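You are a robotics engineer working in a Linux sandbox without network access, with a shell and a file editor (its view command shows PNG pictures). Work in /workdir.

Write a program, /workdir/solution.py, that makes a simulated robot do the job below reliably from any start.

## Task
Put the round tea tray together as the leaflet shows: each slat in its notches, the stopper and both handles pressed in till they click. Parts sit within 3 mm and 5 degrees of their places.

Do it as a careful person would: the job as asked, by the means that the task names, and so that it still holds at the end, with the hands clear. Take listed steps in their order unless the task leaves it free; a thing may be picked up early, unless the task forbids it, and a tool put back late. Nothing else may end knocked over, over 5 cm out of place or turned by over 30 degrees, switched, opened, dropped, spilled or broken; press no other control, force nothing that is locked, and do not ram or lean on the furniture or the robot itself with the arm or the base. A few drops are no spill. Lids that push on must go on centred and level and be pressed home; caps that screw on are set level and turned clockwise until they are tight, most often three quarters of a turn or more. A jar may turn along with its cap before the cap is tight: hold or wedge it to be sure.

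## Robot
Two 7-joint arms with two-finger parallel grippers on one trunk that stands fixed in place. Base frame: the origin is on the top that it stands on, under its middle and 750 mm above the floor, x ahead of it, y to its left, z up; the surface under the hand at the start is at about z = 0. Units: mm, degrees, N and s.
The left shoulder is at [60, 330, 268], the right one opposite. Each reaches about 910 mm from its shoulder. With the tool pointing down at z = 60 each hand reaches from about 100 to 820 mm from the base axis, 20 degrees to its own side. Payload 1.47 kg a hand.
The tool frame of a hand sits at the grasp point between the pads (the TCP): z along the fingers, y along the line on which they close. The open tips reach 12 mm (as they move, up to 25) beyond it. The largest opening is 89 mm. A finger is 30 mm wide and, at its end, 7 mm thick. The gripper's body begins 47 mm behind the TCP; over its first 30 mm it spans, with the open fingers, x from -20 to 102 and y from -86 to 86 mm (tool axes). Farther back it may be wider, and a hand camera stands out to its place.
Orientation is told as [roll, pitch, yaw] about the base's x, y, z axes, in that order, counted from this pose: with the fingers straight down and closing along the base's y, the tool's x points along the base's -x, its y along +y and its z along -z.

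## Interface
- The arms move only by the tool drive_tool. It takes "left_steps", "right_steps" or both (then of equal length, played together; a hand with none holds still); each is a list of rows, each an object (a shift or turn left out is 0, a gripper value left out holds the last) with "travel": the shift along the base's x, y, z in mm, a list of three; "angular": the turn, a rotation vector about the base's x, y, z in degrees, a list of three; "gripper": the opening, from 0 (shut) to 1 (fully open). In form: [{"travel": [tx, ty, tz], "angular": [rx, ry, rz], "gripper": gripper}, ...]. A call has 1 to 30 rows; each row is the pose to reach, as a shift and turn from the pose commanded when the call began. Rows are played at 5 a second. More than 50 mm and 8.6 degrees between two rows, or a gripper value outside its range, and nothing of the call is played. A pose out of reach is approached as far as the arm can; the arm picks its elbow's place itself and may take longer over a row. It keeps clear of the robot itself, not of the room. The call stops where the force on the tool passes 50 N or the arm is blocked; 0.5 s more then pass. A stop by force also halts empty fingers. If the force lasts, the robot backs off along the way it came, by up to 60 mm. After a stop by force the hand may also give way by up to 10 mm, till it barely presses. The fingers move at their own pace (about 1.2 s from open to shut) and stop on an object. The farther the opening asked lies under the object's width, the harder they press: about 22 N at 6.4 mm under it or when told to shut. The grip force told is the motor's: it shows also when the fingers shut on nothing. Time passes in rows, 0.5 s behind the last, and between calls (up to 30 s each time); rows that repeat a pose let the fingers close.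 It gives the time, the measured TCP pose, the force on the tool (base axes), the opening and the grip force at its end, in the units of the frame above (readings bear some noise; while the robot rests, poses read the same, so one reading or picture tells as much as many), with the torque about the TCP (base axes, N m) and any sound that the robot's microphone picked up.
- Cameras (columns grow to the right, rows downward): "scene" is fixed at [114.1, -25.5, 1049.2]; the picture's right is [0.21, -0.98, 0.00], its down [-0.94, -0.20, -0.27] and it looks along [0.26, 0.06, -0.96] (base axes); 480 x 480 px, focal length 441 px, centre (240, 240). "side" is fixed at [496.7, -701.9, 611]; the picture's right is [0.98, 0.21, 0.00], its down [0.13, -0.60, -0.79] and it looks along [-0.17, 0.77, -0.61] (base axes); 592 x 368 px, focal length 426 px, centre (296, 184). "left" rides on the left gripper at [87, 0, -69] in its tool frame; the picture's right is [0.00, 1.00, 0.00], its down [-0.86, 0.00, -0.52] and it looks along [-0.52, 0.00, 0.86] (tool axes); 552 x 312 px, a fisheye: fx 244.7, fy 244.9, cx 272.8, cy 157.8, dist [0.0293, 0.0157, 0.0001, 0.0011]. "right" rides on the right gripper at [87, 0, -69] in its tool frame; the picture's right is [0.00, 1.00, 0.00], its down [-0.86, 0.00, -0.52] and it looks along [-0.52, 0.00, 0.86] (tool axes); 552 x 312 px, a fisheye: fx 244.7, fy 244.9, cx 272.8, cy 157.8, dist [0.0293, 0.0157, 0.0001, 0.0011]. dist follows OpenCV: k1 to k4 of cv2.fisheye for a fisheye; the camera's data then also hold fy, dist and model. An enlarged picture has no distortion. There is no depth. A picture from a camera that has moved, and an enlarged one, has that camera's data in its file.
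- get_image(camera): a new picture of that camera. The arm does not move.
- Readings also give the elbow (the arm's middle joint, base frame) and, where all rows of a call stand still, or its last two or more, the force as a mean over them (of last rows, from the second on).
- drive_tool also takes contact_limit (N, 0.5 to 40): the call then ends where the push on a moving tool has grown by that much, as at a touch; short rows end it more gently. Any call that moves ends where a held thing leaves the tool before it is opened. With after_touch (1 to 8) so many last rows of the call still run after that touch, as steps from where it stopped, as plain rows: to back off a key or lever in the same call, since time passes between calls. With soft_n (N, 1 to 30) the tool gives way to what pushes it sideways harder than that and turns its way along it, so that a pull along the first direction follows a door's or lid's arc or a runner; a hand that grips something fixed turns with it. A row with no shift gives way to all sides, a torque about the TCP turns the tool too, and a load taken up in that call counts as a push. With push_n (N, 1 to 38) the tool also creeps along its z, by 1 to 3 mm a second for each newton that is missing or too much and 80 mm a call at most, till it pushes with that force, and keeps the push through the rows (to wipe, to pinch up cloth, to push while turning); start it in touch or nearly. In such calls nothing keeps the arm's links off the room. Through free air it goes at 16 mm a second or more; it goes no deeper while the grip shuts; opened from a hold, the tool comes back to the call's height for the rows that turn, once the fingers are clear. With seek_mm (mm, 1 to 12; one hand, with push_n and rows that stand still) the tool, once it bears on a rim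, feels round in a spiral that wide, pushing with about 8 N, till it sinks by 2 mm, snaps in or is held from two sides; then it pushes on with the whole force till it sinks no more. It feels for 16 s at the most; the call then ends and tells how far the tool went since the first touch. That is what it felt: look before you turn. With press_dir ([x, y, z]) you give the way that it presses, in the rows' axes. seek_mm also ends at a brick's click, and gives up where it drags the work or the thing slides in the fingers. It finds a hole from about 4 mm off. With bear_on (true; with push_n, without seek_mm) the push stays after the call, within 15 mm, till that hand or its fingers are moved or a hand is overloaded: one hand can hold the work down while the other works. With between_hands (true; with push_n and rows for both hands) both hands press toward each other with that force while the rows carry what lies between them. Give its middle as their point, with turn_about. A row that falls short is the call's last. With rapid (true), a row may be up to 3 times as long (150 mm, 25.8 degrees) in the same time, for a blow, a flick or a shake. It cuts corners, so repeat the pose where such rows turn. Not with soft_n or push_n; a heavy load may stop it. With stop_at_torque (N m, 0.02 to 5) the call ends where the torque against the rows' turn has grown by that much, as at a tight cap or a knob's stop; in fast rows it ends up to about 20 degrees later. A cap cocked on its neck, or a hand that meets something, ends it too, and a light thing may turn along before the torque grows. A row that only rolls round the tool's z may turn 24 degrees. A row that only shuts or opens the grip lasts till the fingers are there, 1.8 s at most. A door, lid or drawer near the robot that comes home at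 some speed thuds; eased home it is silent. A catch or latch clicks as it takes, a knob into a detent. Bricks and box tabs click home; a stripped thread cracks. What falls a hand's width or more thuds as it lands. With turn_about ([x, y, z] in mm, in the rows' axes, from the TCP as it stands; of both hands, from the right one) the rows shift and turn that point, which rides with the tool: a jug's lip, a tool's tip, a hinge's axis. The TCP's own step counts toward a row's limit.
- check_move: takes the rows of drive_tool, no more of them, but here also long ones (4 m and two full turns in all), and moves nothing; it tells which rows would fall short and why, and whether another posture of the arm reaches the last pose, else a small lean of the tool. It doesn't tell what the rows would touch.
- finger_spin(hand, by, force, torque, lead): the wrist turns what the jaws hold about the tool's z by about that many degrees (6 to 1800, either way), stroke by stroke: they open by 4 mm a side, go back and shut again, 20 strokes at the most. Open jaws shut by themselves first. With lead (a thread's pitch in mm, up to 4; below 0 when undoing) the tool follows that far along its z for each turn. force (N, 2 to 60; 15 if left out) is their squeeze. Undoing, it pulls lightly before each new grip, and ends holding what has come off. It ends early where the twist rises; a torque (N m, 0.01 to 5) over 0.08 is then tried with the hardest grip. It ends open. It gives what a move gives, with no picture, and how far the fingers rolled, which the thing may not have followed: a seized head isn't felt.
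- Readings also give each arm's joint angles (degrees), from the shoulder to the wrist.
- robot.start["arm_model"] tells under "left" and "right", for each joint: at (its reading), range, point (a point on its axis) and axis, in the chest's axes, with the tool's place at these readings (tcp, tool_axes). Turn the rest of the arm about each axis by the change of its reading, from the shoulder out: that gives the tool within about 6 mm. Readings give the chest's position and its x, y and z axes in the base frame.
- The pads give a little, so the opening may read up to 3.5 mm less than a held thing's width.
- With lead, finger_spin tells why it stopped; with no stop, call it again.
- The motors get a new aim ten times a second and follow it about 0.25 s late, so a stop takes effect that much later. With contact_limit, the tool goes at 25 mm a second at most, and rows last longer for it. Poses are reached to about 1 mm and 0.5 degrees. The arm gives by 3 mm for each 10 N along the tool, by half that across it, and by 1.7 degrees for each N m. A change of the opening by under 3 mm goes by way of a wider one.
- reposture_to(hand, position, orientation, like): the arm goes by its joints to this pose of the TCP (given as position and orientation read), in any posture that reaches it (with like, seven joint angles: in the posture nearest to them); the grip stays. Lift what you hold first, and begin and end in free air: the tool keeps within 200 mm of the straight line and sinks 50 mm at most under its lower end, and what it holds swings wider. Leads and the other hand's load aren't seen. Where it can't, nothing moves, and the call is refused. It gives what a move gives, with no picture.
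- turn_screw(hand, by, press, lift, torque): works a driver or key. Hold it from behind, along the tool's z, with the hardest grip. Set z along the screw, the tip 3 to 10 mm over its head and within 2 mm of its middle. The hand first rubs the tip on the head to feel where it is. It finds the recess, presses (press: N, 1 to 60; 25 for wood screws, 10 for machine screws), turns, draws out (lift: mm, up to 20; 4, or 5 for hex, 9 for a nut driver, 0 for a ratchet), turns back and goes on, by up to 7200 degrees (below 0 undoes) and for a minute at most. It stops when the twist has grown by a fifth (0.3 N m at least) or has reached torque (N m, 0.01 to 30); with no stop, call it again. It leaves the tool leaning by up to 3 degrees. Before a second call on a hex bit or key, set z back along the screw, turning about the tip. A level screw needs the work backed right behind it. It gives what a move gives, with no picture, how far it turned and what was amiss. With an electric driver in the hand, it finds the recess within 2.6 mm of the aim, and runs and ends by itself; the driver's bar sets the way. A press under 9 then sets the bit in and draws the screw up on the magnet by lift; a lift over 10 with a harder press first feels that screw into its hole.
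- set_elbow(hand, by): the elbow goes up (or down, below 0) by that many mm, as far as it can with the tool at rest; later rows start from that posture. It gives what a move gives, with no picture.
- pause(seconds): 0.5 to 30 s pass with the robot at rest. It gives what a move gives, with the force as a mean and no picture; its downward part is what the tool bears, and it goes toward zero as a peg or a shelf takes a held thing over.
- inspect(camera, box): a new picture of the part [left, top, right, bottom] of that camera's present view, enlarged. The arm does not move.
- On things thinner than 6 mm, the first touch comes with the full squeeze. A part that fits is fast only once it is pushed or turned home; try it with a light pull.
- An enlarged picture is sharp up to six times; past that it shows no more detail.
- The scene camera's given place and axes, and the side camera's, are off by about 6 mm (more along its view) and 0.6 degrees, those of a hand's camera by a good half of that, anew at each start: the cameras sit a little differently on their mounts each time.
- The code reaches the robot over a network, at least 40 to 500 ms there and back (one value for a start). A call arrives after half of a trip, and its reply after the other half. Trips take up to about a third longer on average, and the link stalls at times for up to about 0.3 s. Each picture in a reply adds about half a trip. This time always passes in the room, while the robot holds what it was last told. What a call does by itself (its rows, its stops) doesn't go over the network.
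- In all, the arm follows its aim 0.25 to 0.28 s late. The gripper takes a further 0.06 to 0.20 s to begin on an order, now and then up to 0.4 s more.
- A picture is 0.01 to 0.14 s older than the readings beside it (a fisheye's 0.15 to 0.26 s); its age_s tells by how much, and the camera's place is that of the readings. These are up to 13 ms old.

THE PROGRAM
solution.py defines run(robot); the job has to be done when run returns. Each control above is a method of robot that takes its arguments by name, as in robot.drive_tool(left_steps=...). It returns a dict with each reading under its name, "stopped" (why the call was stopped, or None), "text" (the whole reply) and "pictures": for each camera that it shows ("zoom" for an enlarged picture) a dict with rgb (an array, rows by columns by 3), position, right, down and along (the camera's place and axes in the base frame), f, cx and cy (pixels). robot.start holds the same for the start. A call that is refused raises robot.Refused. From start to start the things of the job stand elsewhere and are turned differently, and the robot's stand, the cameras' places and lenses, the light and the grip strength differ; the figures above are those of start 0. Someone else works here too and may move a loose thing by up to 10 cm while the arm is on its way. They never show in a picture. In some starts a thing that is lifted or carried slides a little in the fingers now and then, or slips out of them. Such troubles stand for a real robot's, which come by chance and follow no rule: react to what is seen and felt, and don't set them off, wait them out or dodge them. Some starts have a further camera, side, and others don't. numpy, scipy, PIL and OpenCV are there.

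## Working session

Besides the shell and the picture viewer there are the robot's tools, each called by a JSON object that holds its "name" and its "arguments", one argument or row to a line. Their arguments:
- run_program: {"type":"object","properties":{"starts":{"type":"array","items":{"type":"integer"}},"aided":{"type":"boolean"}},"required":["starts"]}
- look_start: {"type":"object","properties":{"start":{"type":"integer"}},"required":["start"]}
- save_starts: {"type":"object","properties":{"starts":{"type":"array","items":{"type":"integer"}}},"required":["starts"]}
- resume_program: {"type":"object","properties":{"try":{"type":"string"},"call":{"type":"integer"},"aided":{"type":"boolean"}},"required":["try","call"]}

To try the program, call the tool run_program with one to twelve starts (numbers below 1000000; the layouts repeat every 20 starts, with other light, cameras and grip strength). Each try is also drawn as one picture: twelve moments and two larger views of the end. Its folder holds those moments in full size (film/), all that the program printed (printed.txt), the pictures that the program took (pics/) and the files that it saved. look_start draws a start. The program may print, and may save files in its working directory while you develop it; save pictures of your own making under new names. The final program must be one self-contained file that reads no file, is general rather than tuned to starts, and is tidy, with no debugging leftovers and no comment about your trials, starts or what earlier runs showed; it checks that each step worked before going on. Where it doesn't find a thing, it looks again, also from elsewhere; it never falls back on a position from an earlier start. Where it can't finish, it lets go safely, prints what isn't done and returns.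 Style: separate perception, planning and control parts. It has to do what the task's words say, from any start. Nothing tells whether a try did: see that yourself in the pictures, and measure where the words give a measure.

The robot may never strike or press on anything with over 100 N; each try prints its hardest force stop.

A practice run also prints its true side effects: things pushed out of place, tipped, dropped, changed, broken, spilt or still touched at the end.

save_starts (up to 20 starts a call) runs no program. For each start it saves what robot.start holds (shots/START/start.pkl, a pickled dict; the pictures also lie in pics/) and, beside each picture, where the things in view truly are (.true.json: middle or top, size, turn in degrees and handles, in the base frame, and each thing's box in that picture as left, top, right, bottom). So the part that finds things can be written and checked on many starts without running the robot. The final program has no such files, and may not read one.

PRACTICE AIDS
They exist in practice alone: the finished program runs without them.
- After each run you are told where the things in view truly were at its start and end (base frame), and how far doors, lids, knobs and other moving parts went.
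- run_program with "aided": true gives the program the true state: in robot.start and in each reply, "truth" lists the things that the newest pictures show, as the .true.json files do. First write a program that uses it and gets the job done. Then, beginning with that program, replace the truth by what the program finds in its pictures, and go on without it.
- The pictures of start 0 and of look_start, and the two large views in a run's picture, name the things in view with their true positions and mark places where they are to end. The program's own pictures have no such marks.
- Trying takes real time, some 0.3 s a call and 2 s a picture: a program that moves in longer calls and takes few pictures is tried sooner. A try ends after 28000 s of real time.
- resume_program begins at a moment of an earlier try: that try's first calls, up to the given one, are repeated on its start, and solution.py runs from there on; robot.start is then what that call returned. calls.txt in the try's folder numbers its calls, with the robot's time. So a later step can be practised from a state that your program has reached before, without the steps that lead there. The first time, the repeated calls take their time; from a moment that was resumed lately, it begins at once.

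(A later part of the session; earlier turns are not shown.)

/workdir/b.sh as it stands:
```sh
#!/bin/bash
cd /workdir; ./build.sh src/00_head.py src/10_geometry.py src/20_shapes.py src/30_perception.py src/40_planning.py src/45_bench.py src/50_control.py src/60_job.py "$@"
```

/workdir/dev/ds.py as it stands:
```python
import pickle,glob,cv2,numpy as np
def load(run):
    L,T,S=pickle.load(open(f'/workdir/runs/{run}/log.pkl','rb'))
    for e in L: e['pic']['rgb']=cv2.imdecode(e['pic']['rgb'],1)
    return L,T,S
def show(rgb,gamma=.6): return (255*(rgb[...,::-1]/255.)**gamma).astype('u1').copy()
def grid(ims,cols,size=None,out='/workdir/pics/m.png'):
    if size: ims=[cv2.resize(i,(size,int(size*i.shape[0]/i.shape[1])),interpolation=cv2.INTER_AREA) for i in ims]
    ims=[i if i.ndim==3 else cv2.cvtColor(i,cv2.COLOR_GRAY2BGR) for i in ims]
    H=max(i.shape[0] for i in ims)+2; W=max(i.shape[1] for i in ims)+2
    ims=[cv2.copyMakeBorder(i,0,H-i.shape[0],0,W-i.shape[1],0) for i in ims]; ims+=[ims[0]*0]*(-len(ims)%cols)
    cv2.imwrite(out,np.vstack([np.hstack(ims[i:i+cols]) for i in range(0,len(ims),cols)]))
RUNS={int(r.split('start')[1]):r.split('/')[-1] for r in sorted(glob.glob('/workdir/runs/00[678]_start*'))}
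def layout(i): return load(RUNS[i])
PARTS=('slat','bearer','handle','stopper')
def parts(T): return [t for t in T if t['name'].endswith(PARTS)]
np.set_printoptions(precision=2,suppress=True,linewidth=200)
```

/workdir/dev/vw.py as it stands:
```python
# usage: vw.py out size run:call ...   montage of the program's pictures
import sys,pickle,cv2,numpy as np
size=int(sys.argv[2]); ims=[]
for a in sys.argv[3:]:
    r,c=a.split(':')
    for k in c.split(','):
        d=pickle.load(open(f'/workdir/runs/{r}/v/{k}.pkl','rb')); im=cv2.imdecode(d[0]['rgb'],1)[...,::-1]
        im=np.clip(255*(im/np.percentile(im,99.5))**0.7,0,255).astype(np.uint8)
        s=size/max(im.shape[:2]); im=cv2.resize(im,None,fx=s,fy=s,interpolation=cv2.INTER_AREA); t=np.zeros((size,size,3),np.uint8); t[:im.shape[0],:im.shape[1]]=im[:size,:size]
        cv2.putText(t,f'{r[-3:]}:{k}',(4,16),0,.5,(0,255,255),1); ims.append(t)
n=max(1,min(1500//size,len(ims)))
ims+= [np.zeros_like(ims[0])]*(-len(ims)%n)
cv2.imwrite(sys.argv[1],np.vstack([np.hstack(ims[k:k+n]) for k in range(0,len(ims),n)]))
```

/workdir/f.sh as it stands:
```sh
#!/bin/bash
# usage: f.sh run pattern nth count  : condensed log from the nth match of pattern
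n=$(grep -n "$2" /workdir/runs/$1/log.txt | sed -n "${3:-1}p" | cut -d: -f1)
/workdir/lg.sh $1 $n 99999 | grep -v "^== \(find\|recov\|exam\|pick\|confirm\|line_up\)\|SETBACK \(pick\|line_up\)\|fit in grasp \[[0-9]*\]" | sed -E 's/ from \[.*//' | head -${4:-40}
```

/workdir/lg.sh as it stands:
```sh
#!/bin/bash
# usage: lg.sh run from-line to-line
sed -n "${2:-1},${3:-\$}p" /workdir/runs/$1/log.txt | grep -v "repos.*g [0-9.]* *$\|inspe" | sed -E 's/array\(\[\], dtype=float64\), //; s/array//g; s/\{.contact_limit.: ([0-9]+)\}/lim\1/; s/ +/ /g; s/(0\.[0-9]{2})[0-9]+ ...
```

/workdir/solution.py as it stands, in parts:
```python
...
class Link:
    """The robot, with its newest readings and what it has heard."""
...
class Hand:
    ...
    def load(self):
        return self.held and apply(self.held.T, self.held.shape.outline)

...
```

```bash
cd /workdir && ./f.sh 023_start419 "== fill bearer" 2 40; grep -n "spot_parts" runs/023_start419/log.txt | cut -c1-170 | head -14
```

```text
== fill bearer[0. -26.3 22.]
 m_part [115, 117] bearer [277.6 -135.3 12.7] yaw -0.6 pitch -0.1 roll -0.1 s 0.72 l 585
 #118 r (2, 0.19) -> [293.8, -142.2, 149.4] F [0.1, -0.4, -0.1] o 17.4 
== grasp right T [249.7 -135. 35.3] yaw -0.6 pitch -0.1 roll 179.9 grip (8, 1.9599999999999997, [-28., 0., 22.6]) bearer[277.6 -135.3 12.7]
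 SETBACK grasp Setback it has moved
 m_part [122, 124] bearer [277.6 -135.1 12.6] yaw -0.6 pitch 0.1 roll -0.1 s 0.69 l 566
 #125 r (2, 0.19) -> [294.7, -140.6, 147.3] F [0.4, -0.1, -0.4] o 17.4 
== grasp right T [249.6 -134.8 35.1] yaw -0.6 pitch 0.1 roll 179.9 grip (8, 1.9599999999999997, [-28., 0., 22.6]) bearer[277.6 -135.1 12.6]
 SETBACK grasp Setback it has moved
 m_part [129, 131] bearer [277.5 -135.3 12.8] yaw -0.6 pitch 0.1 roll -0.3 s 0.69 l 572
 #132 r (2, 0.19) -> [294.6, -140.8, 147.4] F [0.0, 0.5, 0.6] o 17.4 
== grasp right T [249.5 -134.9 35.3] yaw -0.6 pitch 0.1 roll 179.7 grip (8, 1.9599999999999997, [-28., 0., 22.6]) bearer[277.5 -135.3 12.8]
 SETBACK grasp Setback it has moved
 m_part [136, 138] bearer [277.5 -135.2 12.9] yaw -0.6 pitch 0.2 roll -0.1 s 0.69 l 571
 #139 r (2, 0.19) -> [294.6, -140.7, 147.3] F [0.0, 0.3, 0.5] o 17.4 
== grasp right T [249.4 -134.9 35.4] yaw -0.6 pitch 0.2 roll 179.9 grip (8, 1.9599999999999997, [-28., 0., 22.6]) bearer[277.5 -135.2 12.9]
 SETBACK grasp Setback it has moved
 m_part [143, 145] bearer [277.6 -135.1 12.8] yaw -0.6 pitch 0.3 roll -0.1 s 0.71 l 565
 #146 r (2, 0.19) -> [294.6, -140.8, 147.6] F [-1.1, 0.5, -0.6] o 17.4 
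== grasp right T [249.5 -134.7 35.2] yaw -0.6 pitch 0.3 roll 179.9 grip (8, 1.9599999999999997, [-28., 0., 22.6]) bearer[277.6 -135.1 12.8]
 SETBACK grasp Setback it has moved
 m_part [150, 152] bearer [277.5 -135.3 12.7] yaw -0.6 pitch 0.1 roll -0.2 s 0.71 l 568
 #153 r (2, 0.19) -> [294.8, -140.6, 147.5] F [-0.5, -0.1, -0.3] o 17.4 
== grasp right T [249.5 -134.9 35.2] yaw -0.6 pitch 0.1 roll 179.8 grip (8, 1.9599999999999997, [-28., 0., 22.6]) bearer[277.5 -135.3 12.7]
 SETBACK grasp Setback it has moved
 m_part [157, 159] bearer [277.4 -135.2 12.7] yaw -0.6 pitch 0.2 roll -0.1 s 0.70 l 566
 #160 r (2, 0.19) -> [294.5, -141.1, 147.2] F [0.1, 0.0, 0.2] o 17.4 
== grasp right T [249.4 -134.9 35.2] yaw -0.6 pitch 0.2 roll 179.9 grip (8, 1.9599999999999997, [-28., 0., 22.6]) bearer[277.4 -135.2 12.7]
 SETBACK grasp Setback it has moved
 m_part [164, 166] bearer [277.4 -135.2 12.5] yaw -0.6 pitch 0.1 roll 0.0 s 0.72 l 567
 #167 r (2, 0.19) -> [294.5, -140.8, 147.2] F [0.0, 0.2, 0.0] o 17.4 
== grasp right T [249.4 -134.9 35.] yaw -0.6 pitch 0.1 roll -180.0 grip (8, 1.9599999999999997, [-28., 0., 22.6]) bearer[277.4 -135.2 12.5]
 SETBACK grasp Setback it has moved
 m_part [171, 173] bearer [277.5 -135.2 12.7] yaw -0.6 pitch 0.1 roll -0.2 s 0.71 l 568
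 #174 r (2, 0.19) -> [295.0, -140.9, 146.7] F [0.4, 0.0, -0.6] o 17.4 
== grasp right T [249.5 -134.8 35.3] yaw -0.6 pitch 0.1 roll 179.8 grip (8, 1.9599999999999997, [-28., 0., 22.6]) bearer[277.5 -135.2 12.7]
 SETBACK grasp Setback it has moved
 m_part [178, 180] bearer [277.4 -135.2 12.4] yaw -0.6 pitch -0.0 roll -0.1 s 0.72 l 562
 #181 r (2, 0.19) -> [294.4, -141.3, 147.5] F [0.7, 0.3, -1.1] o 17.4 
== grasp right T [249.4 -134.9 35.] yaw -0.6 pitch -0.0 roll 179.9 grip (8, 1.9599999999999997, [-28., 0., 22.6]) bearer[277.4 -135.2 12.4]
70: spot_parts [5, 11, 17, 24, 30, 36] long pale slat [395.4 300.4  19.5] yaw 5.2 pitch -2.2 roll 5.2 s 0.95 l 580 13.2s
71: spot_parts [5, 11, 17, 24, 30, 36] longest dark slat [318.  229.2  21.1] yaw -0.1 pitch 0.6 roll 0.9 s 0.92 l 602 13.2s
72: spot_parts [5, 11, 17, 24, 30, 36] short dark slat [317.9 200.1  21.6] yaw 0.3 pitch 1.7 roll -2.1 s 0.90 l 538 13.2s
73: spot_parts [5, 11, 17, 24, 30, 36] short dark slat [230.  321.4  15.5] yaw 93.5 pitch 1.8 roll 0.9 s 0.87 l 557 13.2s
74: spot_parts [5, 11, 17, 24, 30, 36] long pale slat [317.8 170.9  20.4] yaw 0.0 pitch 0.3 roll -4.1 s 0.85 l 594 13.2s
75: spot_parts [5, 11, 17, 24, 30, 36] bearer [ 288.  -239.5   18.1] yaw 87.5 pitch 0.3 roll 1.7 s 0.81 l 683 13.2s
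76: spot_parts [5, 11, 17, 24, 30, 36] bearer [ 277.1 -136.7   14.8] yaw -0.6 pitch -0.1 roll 4.3 s 0.65 l 604 13.2s
77: spot_parts [5, 11, 17, 24, 30, 36] short pale slat [543.9 215.6  12.9] yaw 134.9 pitch 9.4 roll -0.4 s 0.88 l 442 13.2s
78: spot_parts [5, 11, 17, 24, 30, 36] short pale slat [324.2 378.8  22.3] yaw 26.6 pitch -2.8 roll 0.1 s 0.77 l 376 13.2s
79: spot_parts [5, 11, 17, 24, 30, 36] stopper [ 257.9 -190.7   18.6] yaw -5.7 pitch -8.1 roll 63.8 s 0.66 l 84 13.2s
80: spot_parts [5, 11, 17, 24, 30, 36] handle [ 395.3 -334.    12.8] yaw -25.6 pitch -0.1 roll 109.4 s 0.83 l 275 13.2s
81: spot_parts [5, 11, 17, 24, 30, 36] handle [ 231.2 -245.9   24.8] yaw 134.4 pitch 3.4 roll 2.0 s 0.62 l 229 13.2s
```

```bash
cd /workdir && ./f.sh 023_start412 "== fill handle" 1 150
```

```text
== fill handle[0. 106.1 55.3]
 m_part [359, 362] handle [154.2 -308.4 21.8] yaw 137.2 pitch 0.5 roll 0.8 s 0.79 l 196
 #363 r (2, 0.19) -> [174.3, -323.5, 114.3] F [-1.0, -0.4, 0.5] o 17.4 
== grasp right T [170.3 -322.8 50.6] yaw -43.3 pitch -36.5 roll 179.0 grip (8, 5.74, [-21.4, 0., 29.]) handle[154.2 -308.4 21.8]
 fit in grasp [359, 362, 365] handle [154.4 -308.4 22.] yaw 137.5 pitch 0.1 roll 0.3 s 0.77 l 188
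 #366 r (5, [-17.1, 15.6, -31.3]) lim5 -> [177.2, -328.1, 62.5] F [-0.3, -0.4, 0.2] o 17.4 
 #367 r (11, [-6.2, 5.5, -11.3]) lim3 -> [174.1, -326.1, 56.9] F [-0.5, -0.3, -0.9] o 17.4 
 #368 r (8, [-1., 0.9, -1.8]) -> [174.2, -326.1, 56.9] F [-0.7, -0.2, 0.5] T [0.01, 0.01, 0.01] o 17.4 
 SETBACK grasp Setback the fingers met something on the way down
 #369 r (2, 0.23) -> [174.2, -326.1, 56.9] F [0.3, 0.2, -0.6] o 21.0 
 #370 r (9, [26.6, -23.8, 48.2]) lim8 -> [201.1, -350.9, 104.7] F [0.1, -0.1, -0.2] o 21.0 
 #371 r (2, [0., 0., 1.]) lim8 -> [200.9, -350.7, 105.4] F [-0.1, -0.3, -0.4] o 21.0 
 m_part [373, 376] handle [154.3 -308.3 22.1] yaw 137.3 pitch 0.1 roll 0.7 s 0.77 l 199
== drag handle[154.3 -308.3 22.1]
 m_part [378, 380] handle [154.2 -308.4 22.] yaw 137.3 pitch 0.2 roll 0.7 s 0.80 l 200
 #381 r (2, 0.19) -> [175.5, -319.3, 116.3] F [-0.6, -0.6, -0.1] o 17.0 
== grasp right T [170.2 -322.7 50.9] yaw -43.1 pitch -36.2 roll 179.2 grip (8, 5.74, [-21.4, 0., 29.]) handle[154.2 -308.4 22.]
 fit in grasp [378, 380, 383] handle [154.3 -308.3 21.9] yaw 137.5 pitch -0.1 roll 0.1 s 0.78 l 195
 #384 r (5, [-16.9, 15.3, -31.2]) lim5 -> [176.1, -328.7, 61.9] F [0.0, 0.1, 0.3] o 17.0 
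 #385 r (11, [-6.2, 5.5, -11.3]) lim3 -> [173.7, -325.3, 56.1] F [1.0, 0.7, -0.4] o 17.0 
 #386 r (8, [-1., 0.9, -1.8]) -> [173.6, -325.3, 56.1] F [-0.2, 0.2, -0.3] T [0.0, 0.03, 0.01] o 17.0 
 SETBACK grasp Setback the fingers met something on the way down
 #387 r (2, 0.23) -> [173.6, -325.3, 56.0] F [0.3, -0.4, -0.1] o 21.1 
 #388 r (9, [26.4, -23.5, 48.5]) lim8 -> [199.3, -348.9, 105.5] F [0.1, 0.0, 0.2] o 21.1 
 #389 r (2, [0., 0., 1.]) lim8 -> [200.1, -348.6, 106.7] F [-0.4, 0.1, 0.8] o 21.1 
 m_part [391, 394] handle [154.5 -308.3 22.1] yaw 137.4 pitch 0.2 roll 0.6 s 0.77 l 199
== drag handle[154.5 -308.3 22.1]
 m_part [396, 398] handle [154.3 -308.4 22.1] yaw 137.3 pitch 0.2 roll 0.7 s 0.80 l 200
 #399 r (2, 0.21) -> [175.8, -318.9, 116.6] F [-0.3, 1.3, 0.7] o 19.1 
== grasp right T [170.2 -318.5 50.9] yaw 136.9 pitch 30.2 roll -169.2 grip (8, 4.75, [-18.5, 0., 29.]) handle[154.3 -308.4 22.1]
 fit in grasp [396, 398, 402] handle [154.6 -308.8 22.5] yaw 137.4 pitch 0.2 roll 0.4 s 0.80 l 184
 #403 r (5, [-18.6, 7.4, -32.4]) lim5 -> [177.3, -321.9, 63.6] F [-0.2, -0.4, 0.6] o 18.4 
 #404 r (11, [-6.8, 2.8, -11.9]) lim3 -> [174.6, -320.2, 58.0] F [0.7, 0.1, 0.3] o 18.8 
 #405 r (8, [-1.1, 0.4, -1.9]) -> [174.3, -319.3, 57.2] F [0.2, 0.1, 0.9] T [0.02, -0.01, 0.01] o 18.2 
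 SETBACK grasp Setback the fingers met something on the way down
 #406 r (2, 0.24) -> [174.3, -319.3, 57.1] F [0.2, 0.8, -0.1] o 21.7 
 #407 r (9, [29.4, -12.2, 50.9]) lim8 -> [204.4, -332.4, 107.4] F [0.5, -0.3, 0.6] o 21.7 
 #408 r (2, [0., 0., 1.]) lim8 -> [204.7, -332.3, 109.3] F [0.0, -0.3, 0.9] o 21.7 
 REFUSED reposture_to reposture_to was refused: it found no way there; nothing moved right [321. -215. 103.] [-8. -49. 50. 176. 64. 35. -40.] [-0.1, -44.9, 0.0, 135.7, 0.1, 89.2, -0.1] [12.8
 m_part [411, 415] handle [352.4 -198.6 9.5] yaw 15.0 pitch -13.3 roll 93.3 s 0.60 l 251
 #416 r (2, 0.19) -> [352.1, -202.2, 109.5] F [1.0, -0.8, -0.2] o 16.4 
== grasp right T [363. -219.3 33.] yaw 13.8 pitch 8.7 roll -166.7 grip (8, 4.21, [-0.8, 25.6, 17.5]) handle[352.4 -198.6 9.5]
 fit in grasp [411, 415, 420] handle [352.4 -198.5 9.5] yaw 15.5 pitch -14.2 roll 88.3 s 0.63 l 244
 #421 r (6, [4.3, 12.8, -45.8]) lim5 -> [362.0, -223.2, 47.2] F [-0.1, -0.1, -0.5] o 16.4 
 #422 r (11, [1.2, 3.6, -13.5]) lim3 -> [362.8, -218.2, 34.5] F [-0.6, -0.9, -0.1] o 16.7 
 #423 r (2, 0.0) -> [362.9, -218.4, 34.7] F [0.6, 0.0, 0.2] o 8.4 
 #424 r (10, [0., 0., 64.]) lim8 -> [362.3, -219.0, 99.1] F [-0.2, 0.6, 0.5] o 8.4 
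== pass_over right handle[0. 106.1 55.3]
 SETBACK pass_over Misheld it cannot be fitted from this grip
== put_down right
 #427 r (9, [0., 0., -39.]) lim3 -> [420.1, -250.0, 56.3] F [0.5, -0.1, -0.1] o 7.9 
 #428 r (24, [0., 0., -33.]) lim3 -> [419.8, -250.1, 30.8] F [0.3, 0.2, -0.4] o 7.9 row 20 : TOUCH 
 #429 r (2, 0.18) -> [419.6, -250.1, 30.6] F [0.5, -0.1, 0.6] o 17.2 
 #430 r (6, [0., -9.4, 23.2]) lim6 -> [420.3, -260.6, 54.6] F [0.1, -0.5, -0.2] o 17.2 
 #431 r (4, [0., 0., 50.]) -> [419.7, -260.2, 105.2] F [0.0, -0.4, 0.1] o 17.2 
 m_part [433, 436] handle [154.2 -308.2 22.] yaw 137.3 pitch 0.3 roll 0.7 s 0.77 l 198
 #437 r (2, 0.23) -> [175.0, -319.2, 116.5] F [-0.4, -0.2, -0.1] o 21.0 
== grasp right T [171. -315.5 48.9] yaw -42.9 pitch -15.3 roll 161.2 grip (8, 3.0625, [-17.4, 0., 27.7]) handle[154.2 -308.2 22.]
 fit in grasp [433, 436, 439] handle [154.2 -308.2 21.9] yaw 137.3 pitch 0.3 roll 0.6 s 0.77 l 199
 #440 r (5, [-15.1, -2.4, -34.6]) lim5 -> [176.2, -314.9, 61.3] F [1.3, -0.6, -0.2] o 21.0 
 #441 r (11, [-5.6, -0.9, -12.8]) lim3 -> [174.4, -314.7, 55.8] F [-0.6, 0.0, -0.7] o 21.0 
 #442 r (8, [-0.9, -0.1, -2.]) -> [174.6, -314.5, 54.7] F [-1.1, -0.5, 0.0] T [0.0, 0.02, 0.04] o 21.0 
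 SETBACK grasp Setback the fingers met something on the way down
 #443 r (2, 0.27) -> [174.6, -314.5, 54.7] F [0.0, -0.3, 0.3] o 24.4 
 #444 r (9, [24.1, 3.9, 54.8]) lim8 -> [199.6, -312.4, 109.0] F [0.3, -0.2, -0.2] o 24.4 
 #445 r (2, [0., 0., 1.]) lim8 -> [199.7, -312.4, 110.2] F [-0.6, -0.3, -0.5] o 24.4 
 m_part [447, 450] handle [154.3 -308.5 21.9] yaw 137.3 pitch 0.2 roll 0.6 s 0.77 l 200
== drag handle[154.3 -308.5 21.9]
 m_part [452, 454] handle [154.1 -308.4 21.9] yaw 137.3 pitch 0.2 roll 0.7 s 0.80 l 198
 #455 r (2, 0.19) -> [175.4, -319.0, 116.3] F [0.4, -1.0, 0.5] o 16.8 
== grasp right T [170.2 -322.7 50.8] yaw -43.2 pitch -36.2 roll 179.1 grip (8, 5.74, [-21.4, 0., 29.]) handle[154.1 -308.4 21.9]
 fit in grasp [452, 454, 457] handle [154.2 -308.4 21.8] yaw 137.5 pitch -0.1 roll 0.2 s 0.78 l 196
 #458 r (5, [-17., 15.3, -31.3]) lim5 -> [175.7, -328.6, 61.3] F [-0.6, 0.4, 0.6] o 16.8 
 #459 r (11, [-6.2, 5.5, -11.3]) lim3 -> [173.8, -325.2, 56.6] F [0.0, 0.4, 0.0] o 16.8 
 #460 r (8, [-1., 0.9, -1.8]) -> [173.9, -325.2, 55.8] F [0.3, 0.1, -0.1] T [-0.01, 0.01, -0.02] o 16.8 
 SETBACK grasp Setback the fingers met something on the way down
 #461 r (2, 0.23) -> [173.9, -325.2, 55.8] F [-0.3, 0.2, 0.1] o 20.3 
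 #462 r (9, [26.4, -23.5, 48.5]) lim8 -> [200.3, -348.2, 104.1] F [0.1, -0.4, 0.1] o 20.3 
 #463 r (2, [0., 0., 1.]) lim8 -> [200.2, -348.2, 105.1] F [0.3, -1.4, 0.2] o 20.3 
 m_part [465, 468] handle [154.3 -308.4 21.8] yaw 137.3 pitch 0.2 roll 0.6 s 0.77 l 199
== drag handle[154.3 -308.4 21.8]
 m_part [470, 472] handle [154.3 -308.6 22.] yaw 137.4 pitch 0.1 roll 0.7 s 0.80 l 200
 #473 r (2, 0.21) -> [175.3, -319.4, 115.8] F [0.1, 0.6, -0.8] o 19.0 
== grasp right T [170.3 -318.6 50.8] yaw 137.0 pitch 30.1 roll -169.2 grip (8, 4.75, [-18.5, 0., 29.]) handle[154.3 -308.6 22.]
 fit in grasp [470, 472, 476] handle [154.4 -308.8 22.3] yaw 137.4 pitch 0.2 roll 0.4 s 0.79 l 185
 #477 r (5, [-18.8, 7.5, -32.6]) lim5 -> [175.9, -321.3, 62.3] F [-0.8, 0.4, 0.8] o 19.0 
 #478 r (11, [-6.8, 2.8, -11.9]) lim3 -> [174.5, -321.0, 60.2] F [-0.5, 0.3, 0.1] o 19.0 
 #479 r (8, [-1.1, 0.4, -1.9]) -> [174.6, -321.0, 60.2] F [0.3, -0.6, 0.2] T [-0.02, 0.03, -0.01] o 19.0 
 SETBACK grasp Setback the fingers met something on the way down
 #480 r (2, 0.25) -> [174.5, -321.0, 60.2] F [0.6, -0.7, 0.7] o 22.8 
 #481 r (9, [29.3, -11.9, 51.]) lim8 -> [203.7, -332.9, 111.6] F [-0.5, 1.4, 0.7] o 22.8 
 #482 r (2, [0., 0., 1.]) lim8 -> [204.0, -332.6, 112.5] F [-0.2, -1.1, -0.2] o 22.8 
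 m_part [484, 487] handle [154.3 -308.4 21.9] yaw 137.3 pitch 0.3 roll 0.7 s 0.76 l 199
== drag handle[154.3 -308.4 21.9]
== finish
```

```bash
cd /workdir && grep "fit in grasp \[12[01]\]" runs/023_start419/log.txt | cut -c1-200; ls runs/023_start419/v | sort -n | sed -n 30,50p | tr '\n' ' '; python dev/vw.py /tmp/a.png 450 023_start419:115,117,120
```

```text
 fit in grasp [120] bearer [ 266.5 -134.9   12.9] yaw -0.8 pitch 9.2 roll 0.9 s 0.64 l 765 from [ 277.6 -135.3   12.7] yaw -0.6 pitch -0.1 roll -0.1
67.pkl 71.pkl 78.pkl 87.pkl 89.pkl 92.pkl 94.pkl 97.pkl 104.pkl 111.pkl 113.pkl 115.pkl 117.pkl 120.pkl 122.pkl 124.pkl 127.pkl 129.pkl 131.pkl 134.pkl 136.pkl 
```

```bash
cd /workdir && sed -n 360,372p runs/023_start412/calls.txt | cut -c1-300; grep -n "REFUSED" runs/023_start4*/log.txt | cut -c1-330
```

```text
360 661.7 s reposture_to
361 663.1 s reposture_to
362 663.3 s inspect
363 667.2 s drive_tool
364 669.6 s reposture_to
365 669.8 s inspect
366 672.6 s drive_tool
367 674.7 s drive_tool
368 677.0 s drive_tool
369 678.2 s drive_tool
370 681.5 s drive_tool
371 682.7 s drive_tool
372 684.7 s reposture_to
runs/023_start402/log.txt:248:   REFUSED reposture_to reposture_to was refused: it found no way there; nothing moved left [256.  62. 160.] [ 26. -52.  50. 175.  88.  23. -57.] [43.2, -2.3, 10.8, 138.9, 0.8, 43.3, -36.0] [0.2, -44.8, -0.2, 135.7, -0.1, 89.3, 0.0]
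runs/023_start402/log.txt:901:   REFUSED reposture_to reposture_to was refused: it found no way there; nothing moved right [256. -63. 160.] [ 26. -52.  50. 175.  88.  23. -57.] [-0.1, -45.1, 0.1, 135.9, 0.1, 89.0, 0.1] [49.8, -3.0, 3.9, 129.0, 0.1, 54.2, -0.2]
runs/023_start408/log.txt:143:   REFUSED reposture_to reposture_to was refused: it found no way there; nothing moved left [256.  62. 160.] [ 26. -52.  50. 175.  88.  22. -57.] [48.8, 0.3, 5.3, 139.7, -0.8, 39.7, -5.4] [0.2, -44.8, -0.1, 135.7, -0.1, 89.3, 0.0]
runs/023_start408/log.txt:576:   REFUSED reposture_to reposture_to was refused: it found no way there; nothing moved right [ 221. -244.  106.] [-12. -78.  50. 177.  50.  80. -38.] [-0.2, -45.1, 0.2, 136.0, 0.1, 89.0, 0.1] [-17.4, -35.1, -0.6, 120.2, -0.3, 94.9, -18.1]
runs/023_start408/log.txt:577:   REFUSED reposture_to reposture_to was refused: it found no way there; nothing moved right [ 221. -244.  106.] [-12. -78.  50. 177.  50.  80. -18.] [-0.2, -45.1, 0.2, 136.0, 0.1, 89.0, 0.1] [-17.4, -35.1, -0.6, 120.2, -0.3, 94.9, -18.1]
runs/023_start408/log.txt:578:   REFUSED reposture_to reposture_to was refused: it found no way there; nothing moved right [ 221. -245.  106.] [-13. -78.  50. 177.  50.  80. -58.] [-0.2, -45.1, 0.2, 136.0, 0.1, 89.0, 0.1] [-17.4, -35.1, -0.6, 120.2, -0.3, 94.9, -18.1]
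runs/023_start408/log.txt:579:   REFUSED reposture_to reposture_to was refused: it found no way there; nothing moved right [ 221. -244.  106.] [-12. -78.  50. 177.  50.  80.   2.] [-0.2, -45.1, 0.2, 136.0, 0.1, 89.0, 0.1] [-17.4, -35.1, -0.6, 120.2, -0.3, 94.9, -18.1]
runs/023_start408/log.txt:580:   REFUSED reposture_to reposture_to was refused: it found no way there; nothing moved right [ 221. -245.  106.] [-13. -78.  50. 177.  50.  80. -78.] [-0.2, -45.1, 0.2, 136.0, 0.1, 89.0, 0.1] [-17.4, -35.1, -0.6, 120.2, -0.3, 94.9, -18.1]
runs/023_start408/log.txt:583:   REFUSED reposture_to reposture_to was refused: it found no way there; nothing moved right [ 221. -243.  106.] [-12. -78.  50. 177.  49.  80.  23.] [-0.1, -44.9, 0.3, 135.8, 0.0, 89.1, 0.1] [27.4, -29.3, 0.7, 164.4, 0.3, 60.1, -0.1]
runs/023_start408/log.txt:697:   REFUSED reposture_to reposture_to was refused: it found no way there; nothing moved right [256. -62. 160.] [ 26. -52.  50. 175.  88.  23. -57.] [0.2, -44.6, -0.1, 135.5, 0.0, 89.3, 0.2] [46.7, -3.0, 7.1, 128.9, 0.3, 53.9, -0.4]
runs/023_start411/log.txt:167:   REFUSED reposture_to reposture_to was refused: it found no way there; nothing moved right [256. -62. 160.] [ 26. -52.  50. 175.  88.  22. -57.] [-0.1, -45.1, 0.0, 136.0, 0.0, 89.1, -0.4] [37.7, -0.2, 16.3, 139.6, 0.0, 40.6, -6.2]
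runs/023_start411/log.txt:294:   REFUSED reposture_to reposture_to was refused: it found no way there; nothing moved left [256.  63. 160.] [ 26. -52.  50. 175.  88.  23. -57.] [43.9, -2.8, 10.0, 139.3, 0.6, 43.5, -37.1] [0.1, -45.0, -0.1, 135.9, 0.0, 89.1, -0.1]
runs/023_start412/log.txt:105:   REFUSED reposture_to reposture_to was refused: it found no way there; nothing moved right [135. -59. 170.] [ 48. -30.  14. 154.  26.  65.  20.] [0.1, -44.7, 0.0, 135.6, -0.1, 89.2, 0.1] [42.9, -45.8, 30.4, 173.1, 3.8, 72.3, 143.9]
runs/023_start412/log.txt:106:   REFUSED reposture_to reposture_to was refused: it found no way there; nothing moved right [253.  49. 103.] [  50.    7.    0.  133.   39.   52. -127.] [0.1, -44.7, 0.0, 135.6, -0.1, 89.2, 0.1] [42.9, -45.8, 30.4, 173.1, 3.8, 72.3, 143.9]
runs/023_start412/log.txt:239:   REFUSED reposture_to reposture_to was refused: it found no way there; nothing moved left [267. 280.  90.] [-25. -57.  50. 174.  46.  61. -19.] [18.2, -50.7, -0.3, 168.3, -0.4, 62.3, -55.1] [0.0, -44.7, -0.2, 135.6, 0.0, 89.2, 0.0]
runs/023_start412/log.txt:329:   REFUSED reposture_to reposture_to was refused: it found no way there; nothing moved left [282. 335.  90.] [-38. -54.  50. 173.  44.  57. -31.] [2.3, -52.4, -0.5, 169.7, -0.6, 62.6, -55.1] [0.0, -44.7, -0.2, 135.6, 0.0, 89.2, 0.0]
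runs/023_start412/log.txt:382:   REFUSED reposture_to reposture_to was refused: it found no way there; nothing moved left [267. 310.  90.] [-33. -60.  50. 175.  48.  63. -29.] [9.4, -52.2, -0.6, 170.7, -0.6, 61.4, -56.2] [0.1, -44.9, 0.0, 135.8, 0.0, 89.2, -0.1]
runs/023_start412/log.txt:384:   REFUSED reposture_to reposture_to was refused: it found no way there; nothing moved left [267. 310.  90.] [-33. -60.  50. 175.  48.  63. 151.] [9.4, -52.2, -0.6, 170.7, -0.6, 61.4, -56.2] [0.1, -44.9, 0.0, 135.8, 0.0, 89.2, -0.1]
runs/023_start412/log.txt:676:   REFUSED reposture_to reposture_to was refused: it found no way there; nothing moved right [ 321. -215.  103.] [ -8. -49.  50. 176.  64.  35. -40.] [-0.1, -44.9, 0.0, 135.7, 0.1, 89.2, -0.1] [12.8, -29.7, -24.9, 163.5, -3.4, 74.9, -143.7]
runs/023_start414/log.txt:302:   REFUSED reposture_to reposture_to was refused: it found no way there; nothing moved left [282. 336.  90.] [-39. -54.  50. 173.  45.  58. -32.] [3.0, -53.0, -0.7, 170.6, -0.7, 62.5, -55.1] [0.2, -44.9, -0.2, 135.8, 0.0, 89.1, 0.0]
runs/023_start414/log.txt:389:   REFUSED reposture_to reposture_to was refused: it found no way there; nothing moved left [267. 251.  89.] [-19. -54.  50. 173.  47.  59. -13.] [0.5, -51.6, 25.6, 167.8, 22.2, 62.6, -75.1] [0.2, -44.9, -0.2, 135.8, 0.0, 89.1, 0.0]
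runs/023_start414/log.txt:433:   REFUSED reposture_to reposture_to was refused: it found no way there; nothing moved left [273. 377.  92.] [-43. -53.  50. 173.  35.  55. -60.] [-15.9, -53.0, -0.1, 172.1, -0.1, 60.9, -56.4] [0.2, -44.9, -0.2, 135.8, 0.0, 89.1, 0.0]
runs/023_start414/log.txt:435:   REFUSED reposture_to reposture_to was refused: it found no way there; nothing moved left [273. 377.  92.] [-43. -52.  50. 173.  35.  55. 120.] [-15.9, -53.0, -0.1, 172.1, -0.1, 60.9, -56.4] [0.2, -44.9, -0.2, 135.8, 0.0, 89.1, 0.0]
runs/023_start414/log.txt:799:   REFUSED reposture_to reposture_to was refused: it found no way there; nothing moved right [217. -19. 160.] [ 33. -44.  50. 171.  92.  18. -63.] [0.1, -45.0, -0.1, 135.8, 0.0, 89.1, 0.1] [36.0, -59.2, 33.6, 169.3, 55.9, 32.7, -37.7]
runs/023_start416/log.txt:243:   REFUSED reposture_to reposture_to was refused: it found no way there; nothing moved right [263. -73. 208.] [ 26. -60.  25. 176.  74.  38.  15.] [35.0, -17.9, 1.7, 157.7, 66.8, 48.1, 145.6] [0.0, -44.9, -0.1, 135.8, 0.0, 89.2, 0.0]
runs/023_start416/log.txt:333:   REFUSED reposture_to reposture_to was refused: it found no way there; nothing moved left [256.  62. 160.] [ 26. -52.  50. 175.  88.  23. -57.] [52.6, 9.6, 3.1, 122.0, -9.5, 61.6, -29.0] [-0.1, -44.8, -0.1, 135.7, 0.0, 89.2, -0.2]
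runs/023_start416/log.txt:688:   REFUSED reposture_to reposture_to was refused: it found no way there; nothing moved right [256. -62. 160.] [ 26. -52.  50. 175.  88.  23. -57.] [0.1, -44.8, -0.1, 135.7, 0.0, 89.2, 0.0] [50.7, -2.9, 2.9, 128.9, 0.1, 54.0, -0.2]
runs/023_start418/log.txt:88:   REFUSED reposture_to reposture_to was refused: it found no way there; nothing moved right [ 370. -329.   92.] [-34. -34.  50. 171.  63.  23. -42.] [0.2, -44.8, 0.0, 135.7, -0.2, 89.2, 0.1] [-33.6, -53.2, 38.3, 167.5, 45.4, 45.8, -32.0]
runs/023_start418/log.txt:190:   REFUSED reposture_to reposture_to was refused: it found no way there; nothing moved left [243.  27. 160.] [  4. -52.  50. 168.  91.  54. -96.] [53.0, 3.3, 10.5, 135.6, -1.1, 41.2, 4.3] [-0.1, -45.1, 0.1, 135.9, 0.0, 89.1, 0.0]
runs/023_start418/log.txt:205:   REFUSED reposture_to reposture_to was refused: it found no way there; nothing moved right [ 244. -208.   89.] [ -6. -54.  50. 173.  46.  59.  -0.] [-0.2, -45.0, 0.1, 135.8, 0.1, 89.1, 0.0] [29.3, -48.1, 0.5, 167.4, 0.7, 60.6, 55.8]
runs/023_start418/log.txt:280:   REFUSED reposture_to reposture_to was refused: it found no way there; nothing moved right [ 258. -244.   89.] [-16. -56.  50. 173.  47.  60. -10.] [0.1, -45.1, -0.2, 135.9, 0.1, 89.1, -0.2] [20.2, -53.8, 0.6, 170.0, 0.6, 63.8, 55.3]
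runs/023_start418/log.txt:636:   REFUSED reposture_to reposture_to was refused: it found no way there; nothing moved right [ 263. -326.  100.] [-40. -65.  50. 174.  48.  70. -51.] [-0.2, -45.1, 0.2, 135.9, 0.1, 89.0, 0.1] [-19.1, -61.6, 24.0, 175.5, 23.1, 65.7, 42.3]
runs/023_start418/log.txt:638:   REFUSED reposture_to reposture_to was refused: it found no way there; nothing moved right [ 263. -326.  100.] [-40. -65.  50. 174.  48.  70. 129.] [-0.2, -45.1, 0.2, 135.9, 0.1, 89.0, 0.1] [-19.1, -61.6, 24.0, 175.5, 23.1, 65.7, 42.3]
```

View /tmp/a.png

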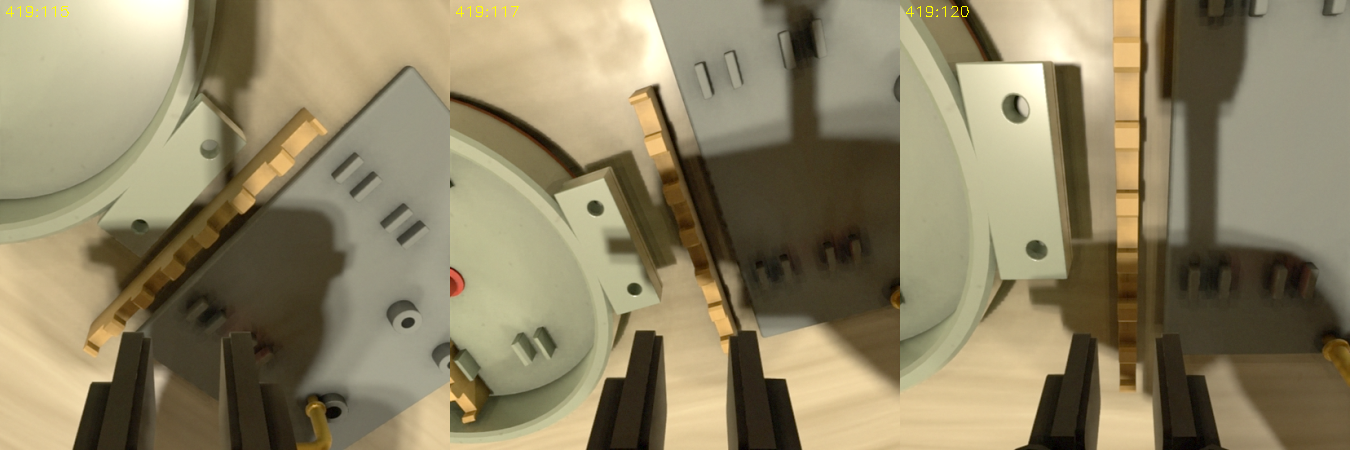

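```bash
cd /workdir && cat > /tmp/x.py <<'EOF'


def run(robot):
    link = Link(robot)
    print(robot.start["right_joint angles"], robot.start["right_position"], robot.start["right_orientation"], robot.start["right_elbow"])
    rows = [{"travel": (np.array([-23.3, 21.1, -42.6]) * s).tolist()} for s in np.linspace(0.1, 1.2, 12)]
    r = robot.check_move(right_steps=rows)
    print(r["text"])
    print({k: v for k, v in r.items() if k not in ("text", "pictures")})
    for k in range(6):
        r = robot.drive_tool(right_steps=[{"travel": (np.array([-23.3, 21.1, -42.6]) / 6).tolist()}] * 2, contact_limit=4)
        print(r["right_position"], r["right_joint angles"], r["stopped"])
    print(r["text"])
    robot.get_image(camera="scene")
    try:
        robot.get_image(camera="side")
    except Exception as e:
        print(e)
EOF
./b.sh && cat /tmp/x.py >> solution.py; python - <<'EOF'
import pickle
d=pickle.load(open('/workdir/shots/0/start.pkl','rb'))
print(d['arm_model']['right'])
EOF
```

```text
2268 solution.py
{'at': [37.01, -10.05, 2.42, 120.55, 0.43, 69.49, -140.74], 'range': [[-175.0, 175.0], [-116.0, 118.0], [-175.0, 175.0], [-3.0, 181.0], [-175.0, 175.0], [-95.0, 178.0], [-175.0, 175.0]], 'point': [[60.0, -330.0, 0.0], [60.0, -330.0, 0.0], [19.2, -360.8, 288.5], [59.1, -327.9, 297.7], [328.2, -107.4, 250.3], [328.2, -107.4, 250.3], [387.1, -59.3, 153.3]], 'axis': [[0.0, 0.0, 1.0], [-0.6019, 0.7985, 0.0], [-0.1394, -0.1051, 0.9846], [-0.6346, 0.7728, -0.0074], [0.7255, 0.5924, -0.3503], [-0.6326, 0.7745, -0.0004], [0.0003, -0.0002, -1.0]], 'slides': [False, False, False, False, False, False, False], 'tcp': [387.1, -59.4, 3.5], 'tool_axes': [[-1.0, 0.0003, -0.0003], [0.0003, 1.0, -0.0002], [0.0003, -0.0002, -1.0]]}
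```

{"name": "resume_program", "arguments": {
  "try": "023_start412",
  "call": 364
}}

```text
start 412: the program ran to its end; ended at 672 s after 9 calls; force stops 0; side effects: none; picture: runs/024_start412/film.png
truly, at the start (base frame, mm): longest dark slat middle [267.0, 280.0, 20.0], turned 0.0 degrees; long pale slat middle [266.0, 214.0, 20.0], turned 167.0 degrees; long pale slat middle [267.0, 338.0, 20.0], turned 0.0 degrees; short dark slat middle [321.0, 399.0, 17.0], turned -148.0 degrees; short dark slat middle [267.0, 309.0, 20.0], turned 0.0 degrees; short pale slat middle [510.0, 231.0, 7.0], turned 164.0 degrees; short pale slat middle [444.0, 372.0, 7.0], turned 178.0 degrees; notched bearer middle [247.0, -109.0, 20.0], turned 1.0 degrees; notched bearer middle [210.0, -175.0, 18.0], turned 0.0 degrees; brass handle middle [352.0, -198.0, 10.0], turned 10.0 degrees; brass handle middle [154.0, -309.0, 22.0], turned 47.0 degrees; red drain stopper middle [157.0, -239.0, 19.0], turned 8.0 degrees; kettle lid button middle [452.0, -145.0, 148.0], slid to -0.0 (shut 0.0, open 3.0); kettle lid middle [456.0, -122.0, 207.0], turned to 80.0 degrees (shut 0.0, open 80.0); leather tray middle [584.0, -511.0, 11.0], turned -89.0 degrees; kettle switch middle [451.0, -151.0, 16.0], turned to 0.0 degrees (shut 0.0, open 14.0)
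truly, at the end (base frame, mm): longest dark slat middle [253.0, 49.0, 35.0], turned -90.0 degrees; long pale slat middle [276.0, 49.0, 35.0], turned 90.0 degrees; long pale slat middle [230.0, 49.0, 35.0], turned -90.0 degrees; short dark slat middle [207.0, 50.0, 35.0], turned 89.0 degrees; short dark slat middle [299.0, 50.0, 35.0], turned -90.0 degrees; short pale slat middle [322.0, 51.0, 35.0], turned -90.0 degrees; short pale slat middle [184.0, 51.0, 35.0], turned 90.0 degrees; notched bearer middle [253.0, 76.0, 22.0], turned 0.0 degrees; notched bearer middle [253.0, 24.0, 22.0], turned -180.0 degrees; brass handle middle [352.0, -198.0, 10.0], turned 10.0 degrees; brass handle middle [154.0, -309.0, 22.0], turned 47.0 degrees; bearer board middle [249.0, -172.0, 9.0], turned -89.0 degrees; cleaning cloth middle [345.0, -411.0, 5.0]; kettle switch middle [451.0, -151.0, 16.0], turned to 0.0 degrees (shut 0.0, open 14.0); slat board middle [312.0, 280.0, 7.0], turned -90.0 degrees; kettle lid button middle [452.0, -145.0, 148.0], slid to -0.0 (shut 0.0, open 3.0)
truly, parts that move: kettle lid button slides from 0 (shut) to 3 (open) mm: -0 at the start, -0 to -0 on the way, -0 at the end; kettle lid turns from 0 (shut) to 80 (open) degrees: 80 at the start, 80 to 80 on the way, 80 at the end; kettle switch turns from 0 (shut) to 14 (open) degrees: 0 at the start, 0 to 0 on the way, 0 at the end; earbud case lid turns from 0 (shut) to 100 (open) degrees: -0 at the start, -0 to -0 on the way, -0 at the end
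[-23.1, -23.2, -0.6, 165.1, 10.9, 73.3, 13.0] [193.6, -343.6, 93.3] [0.9, -36.4, 136.6] [-2.3, -306.6, 556.4]
right hand would fall short: row 10, 11, 12 (row 10: the arm would meet the robot's body; short by 8.0 mm and 0.0 degrees; no clear posture reaches the last pose from here)
{'stopped': None, 'right hand would fall short': "row 10, 11, 12 (row 10: the arm would meet the robot's body; short by 8.0 mm and 0.0 degrees; no clear posture reaches the last pose from here)"}
[189.6, -340.1, 86.6] [-22.8, -22.9, -0.5, 166.4, 11.3, 71.9, 13.0] None
[185.7, -337.3, 78.9] [-22.5, -22.4, -0.4, 167.7, 11.7, 70.1, 12.8] None
[182.0, -333.4, 71.9] [-22.1, -22.0, -0.2, 168.9, 12.3, 68.4, 12.7] None
[177.8, -329.9, 65.8] [-21.7, -21.7, 0.0, 170.1, 12.8, 66.9, 12.6] None
[174.2, -326.9, 58.2] [-21.3, -20.9, 0.2, 171.2, 13.4, 65.0, 12.3] None
[174.1, -325.8, 56.2] [-21.1, -20.5, 0.3, 171.4, 13.7, 64.3, 12.3] None
clock: 671.0
left_position: [309.7, 330.2, 338.3]
left_orientation: [0.0, -0.2, -179.9]
left_wrist_force: [0.4, 0.0, 0.2]
left_wrist_torque: [0.07, -0.01, -0.01]
left_opening: 15.9
left_gripper_force: 0.0
left_joint angles: [-0.1, -44.8, 0.0, 135.6, 0.0, 89.3, 0.0]
left_elbow: [-108.5, 329.4, 513.5]
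right_position: [174.1, -325.8, 56.2]
right_orientation: [1.0, -36.5, 136.6]
right_wrist_force: [0.1, 0.9, 0.3]
right_wrist_torque: [-0.02, -0.03, -0.02]
right_opening: 17.1
right_gripper_force: 0.1
right_joint angles: [-21.1, -20.5, 0.3, 171.4, 13.7, 64.3, 12.3]
right_elbow: [9.0, -310.0, 562.4]
right hand out of reach, approached as far as the arm can: row 1 (row 1: the arm would meet the robot's body; short by 7.0 mm and 0.0 degrees)
right joints allow a turn about the tool's z of: [60.0, 0.0]
chest position: [0.0, 0.1, 268.2]
chest axes: [[1.0, 0.0, 0.0], [0.0, 1.0, 0.0], [0.0, 0.0, 1.0]]
```

```bash
cd /workdir; ls -d runs/*start12 runs/*start112 runs/*start212 runs/*start312 2>/dev/null; for r in $(ls -d runs/*start12 runs/*start112 runs/*start212 runs/*start312 2>/dev/null); do echo $r; grep -h -A7 "== grasp.*handle\[ *15[0-9]" $r/log.txt 2>/dev/null | grep -v "inspe\|fit in" | cut -c1-200 | head -14; done
```

```text
runs/008_start12
runs/011_start112
runs/014_start212
runs/019_start212
runs/021_start312
runs/008_start12
runs/011_start112
runs/014_start212
runs/019_start212
runs/021_start312
== grasp right T [ 165.7 -309.    49.6] yaw 136.0 pitch 30.7 roll -160.8 grip (8, 2.25, array([-9.5,  0. , 29. ])) handle[ 153.8 -308.1   21.8]   [real 1509 cpu 116]
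  #420 t=774 drive r (6, array([-24.4,   4. , -34.6]), '') {'contact_limit': 5} -> [179.3, -312.0, 68.4] F [-0.9, -0.4, 2.0] o 12.6 g 0.7 row 5 : TOUCH 
  #421 t=776 drive r (8, array([-1.3,  0.2, -1.8]), '')  -> [179.4, -311.4, 68.0] F [-0.5, 0.2, 9.9] T [-0.12, 0.09, 0.01] o 12.8 g 1.1  
   SETBACK grasp Setback the fingers met something on the way down
   SETBACK pick Setback the fingers met something on the way down
```

```bash
cd /workdir && ls runs/024_start412 runs/024_start412/pics; cat dev/env.py | head -60
```

```text
runs/024_start412:
calls.txt
film
film.png
pics
printed.txt
solution.py

runs/024_start412/pics:
420_scene.json
420_scene.png
421_side.json
421_side.png
import sys,time; sys.path.insert(0,'/workdir/dev')
from ds import *
for f in ['00_head','10_geometry','20_shapes','30_perception','40_planning','45_bench']: exec(compile(open(f'/workdir/src/{f}.py').read(),f,'exec'))
cv2.setNumThreads(1)
class FakeHand:
    def __init__(s,side): s.side=side; s.camera_error=np.zeros(6)
def toolT(r,s): return pose(r[s+'_position'],Rotation.from_euler('xyz',r[s+'_orientation'],degrees=True).as_matrix()@TOOL_DOWN)
def mkview(e,H,mode='mix',S=None):
    p=e['pic']; s=e['side']; C=pose(p['position'],frame_from(x=p['right'],z=p['along'])); Tt=toolT(e['read'],s)
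    if mode=='tcp': C=Tt@CAMERA_MOUNT
    if mode=='mix': C=blend(C,Tt@CAMERA_MOUNT,.5)
    if mode=='fk': C=Arm(s,S).tool(np.array(e['read'][s+'_joint angles']))[0]@CAMERA_MOUNT
    v=View(p,C,H[s],[gripper_boxes(e['read'][s+'_opening']).at(Tt)]); v.rgb=p['rgb']; v.e=e; return v
def shift_of(T):
    return np.array([t for t in T if t['name']=='electric kettle'][0]['centre'][:2])-(511,-140)
def hands(): return {s:FakeHand(s) for s in('left','right')}
import os
def calibrated(i,cache=True):
    L,T,S=layout(i); H=hands(); fn=f'/workdir/dev/cal_{i}.pkl'
    if cache and os.path.exists(fn): e,tub=pickle.load(open(fn,'rb'))
    else:
        T0=spot_tub([mkview(e,H) for e in L if e['tag']=='survey' and e['k']==0]); e={}
        for s in H:
            f=measure_tub(T0,[mkview(e,H) for e in L if e['tag']=='tub' and e['side']==s],rough=True,calibrate=True); e[s]=f.mount; tub=f.T
            print(i,s,round(f.support,2),f.T[:2,3]-shift_of(T)-(302,0),end=' ')
        print(); pickle.dump((e,tub),open(fn,'wb'))
    for s in H: H[s].camera_error=e[s]
    return L,T,S,H,tub
def shape_of(name):
    return {'red drain stopper':STOPPER,'notched bearer':BEARER,'brass handle':HANDLE}.get(name) or [s for s in SLATS if s.name==name][0]
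def overlay(v,fits,size=None,crop=True):
    im=show(v.rgb); U=[]
    for f,c in zip(fits,[(0,0,255),(255,255,0),(0,255,0)]*9):
        px=silhouette(f.T,v,v.T,f.shape)[1]; U.append(px)
        for u in px: cv2.circle(im,tuple(int(round(x*8)) for x in u),5,c,-1,cv2.LINE_AA,3)
    return im
def describe(f):
    T=f.T; return f"{T[:3,3].round(1)} yaw {heading(T[:,0]):.1f} tilt {angle_between(T[:3,2],Z):.1f} s {f.support:.2f} l {f.length:.0f}"
```

```bash
cd /workdir && for r in 008_start12 011_start112 014_start212 019_start212; do echo == $r; cat runs/$r/printed.txt | tail -5 | cut -c1-200; grep -c . runs/$r/log.txt; grep "== grasp.*handle" runs/$r/log.txt | cut -c1-180; done
```

```text
== 008_start12
survey 34.5 82.78889322280884
tub [] [-50.  50.]
12 parts
end 176.6 376.7481334209442 8.102218513 64
== 011_start112
stopper: no grip reaches it
stopper: no grip reaches it
stopper: no grip reaches it
Not fitted: stopper, bearer, bearer, longest dark slat, long pale slat, long pale slat, short dark slat, short dark slat, short pale slat, short pale slat, handle, handle
calls 119 real 414 cpu 97
186
== 014_start212
short dark slat: it met something above its place
short dark slat: it has moved
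short dark slat: it has moved
Not fitted: short dark slat, short pale slat, short pale slat, handle, handle
calls 323 real 1172 cpu 116
544
== 019_start212
pull [249.9, 49.5, 43.5] [-0.3, 30.0, 179.6] F [0.0, 0.9, -4.1] T [0.04, -0.01, -0.01] op 13.8  {}
pull [250.0, 49.6, 45.4] [-0.3, 30.0, 179.6] F [0.3, 0.2, -0.2] T [0.01, -0.03, -0.02] op 13.8  {'heard': 'pop'}
['clock: 167.4', 'heard: pop']
seat [249.9, 49.6, 43.4] [-0.3, 30.1, 179.6] F [-0.6, 1.1, 1.1] T [-0.01, -0.01, 0.0] op 13.8 stopped in row 5 (right hand): the force on the tool changed {'heard': 'snap'}
pull [249.9, 49.6, 43.4] [-0.3, 30.0, 179.6] F [0.3, 0.3, -4.2] T [0.03, 0.0, -0.02] op 13.8  {}grep: runs/008_start12/log.txt: No such file or directory
grep: runs/008_start12/log.txt: No such file or directory
grep: runs/019_start212/log.txt: No such file or directory
grep: runs/019_start212/log.txt: No such file or directory
```

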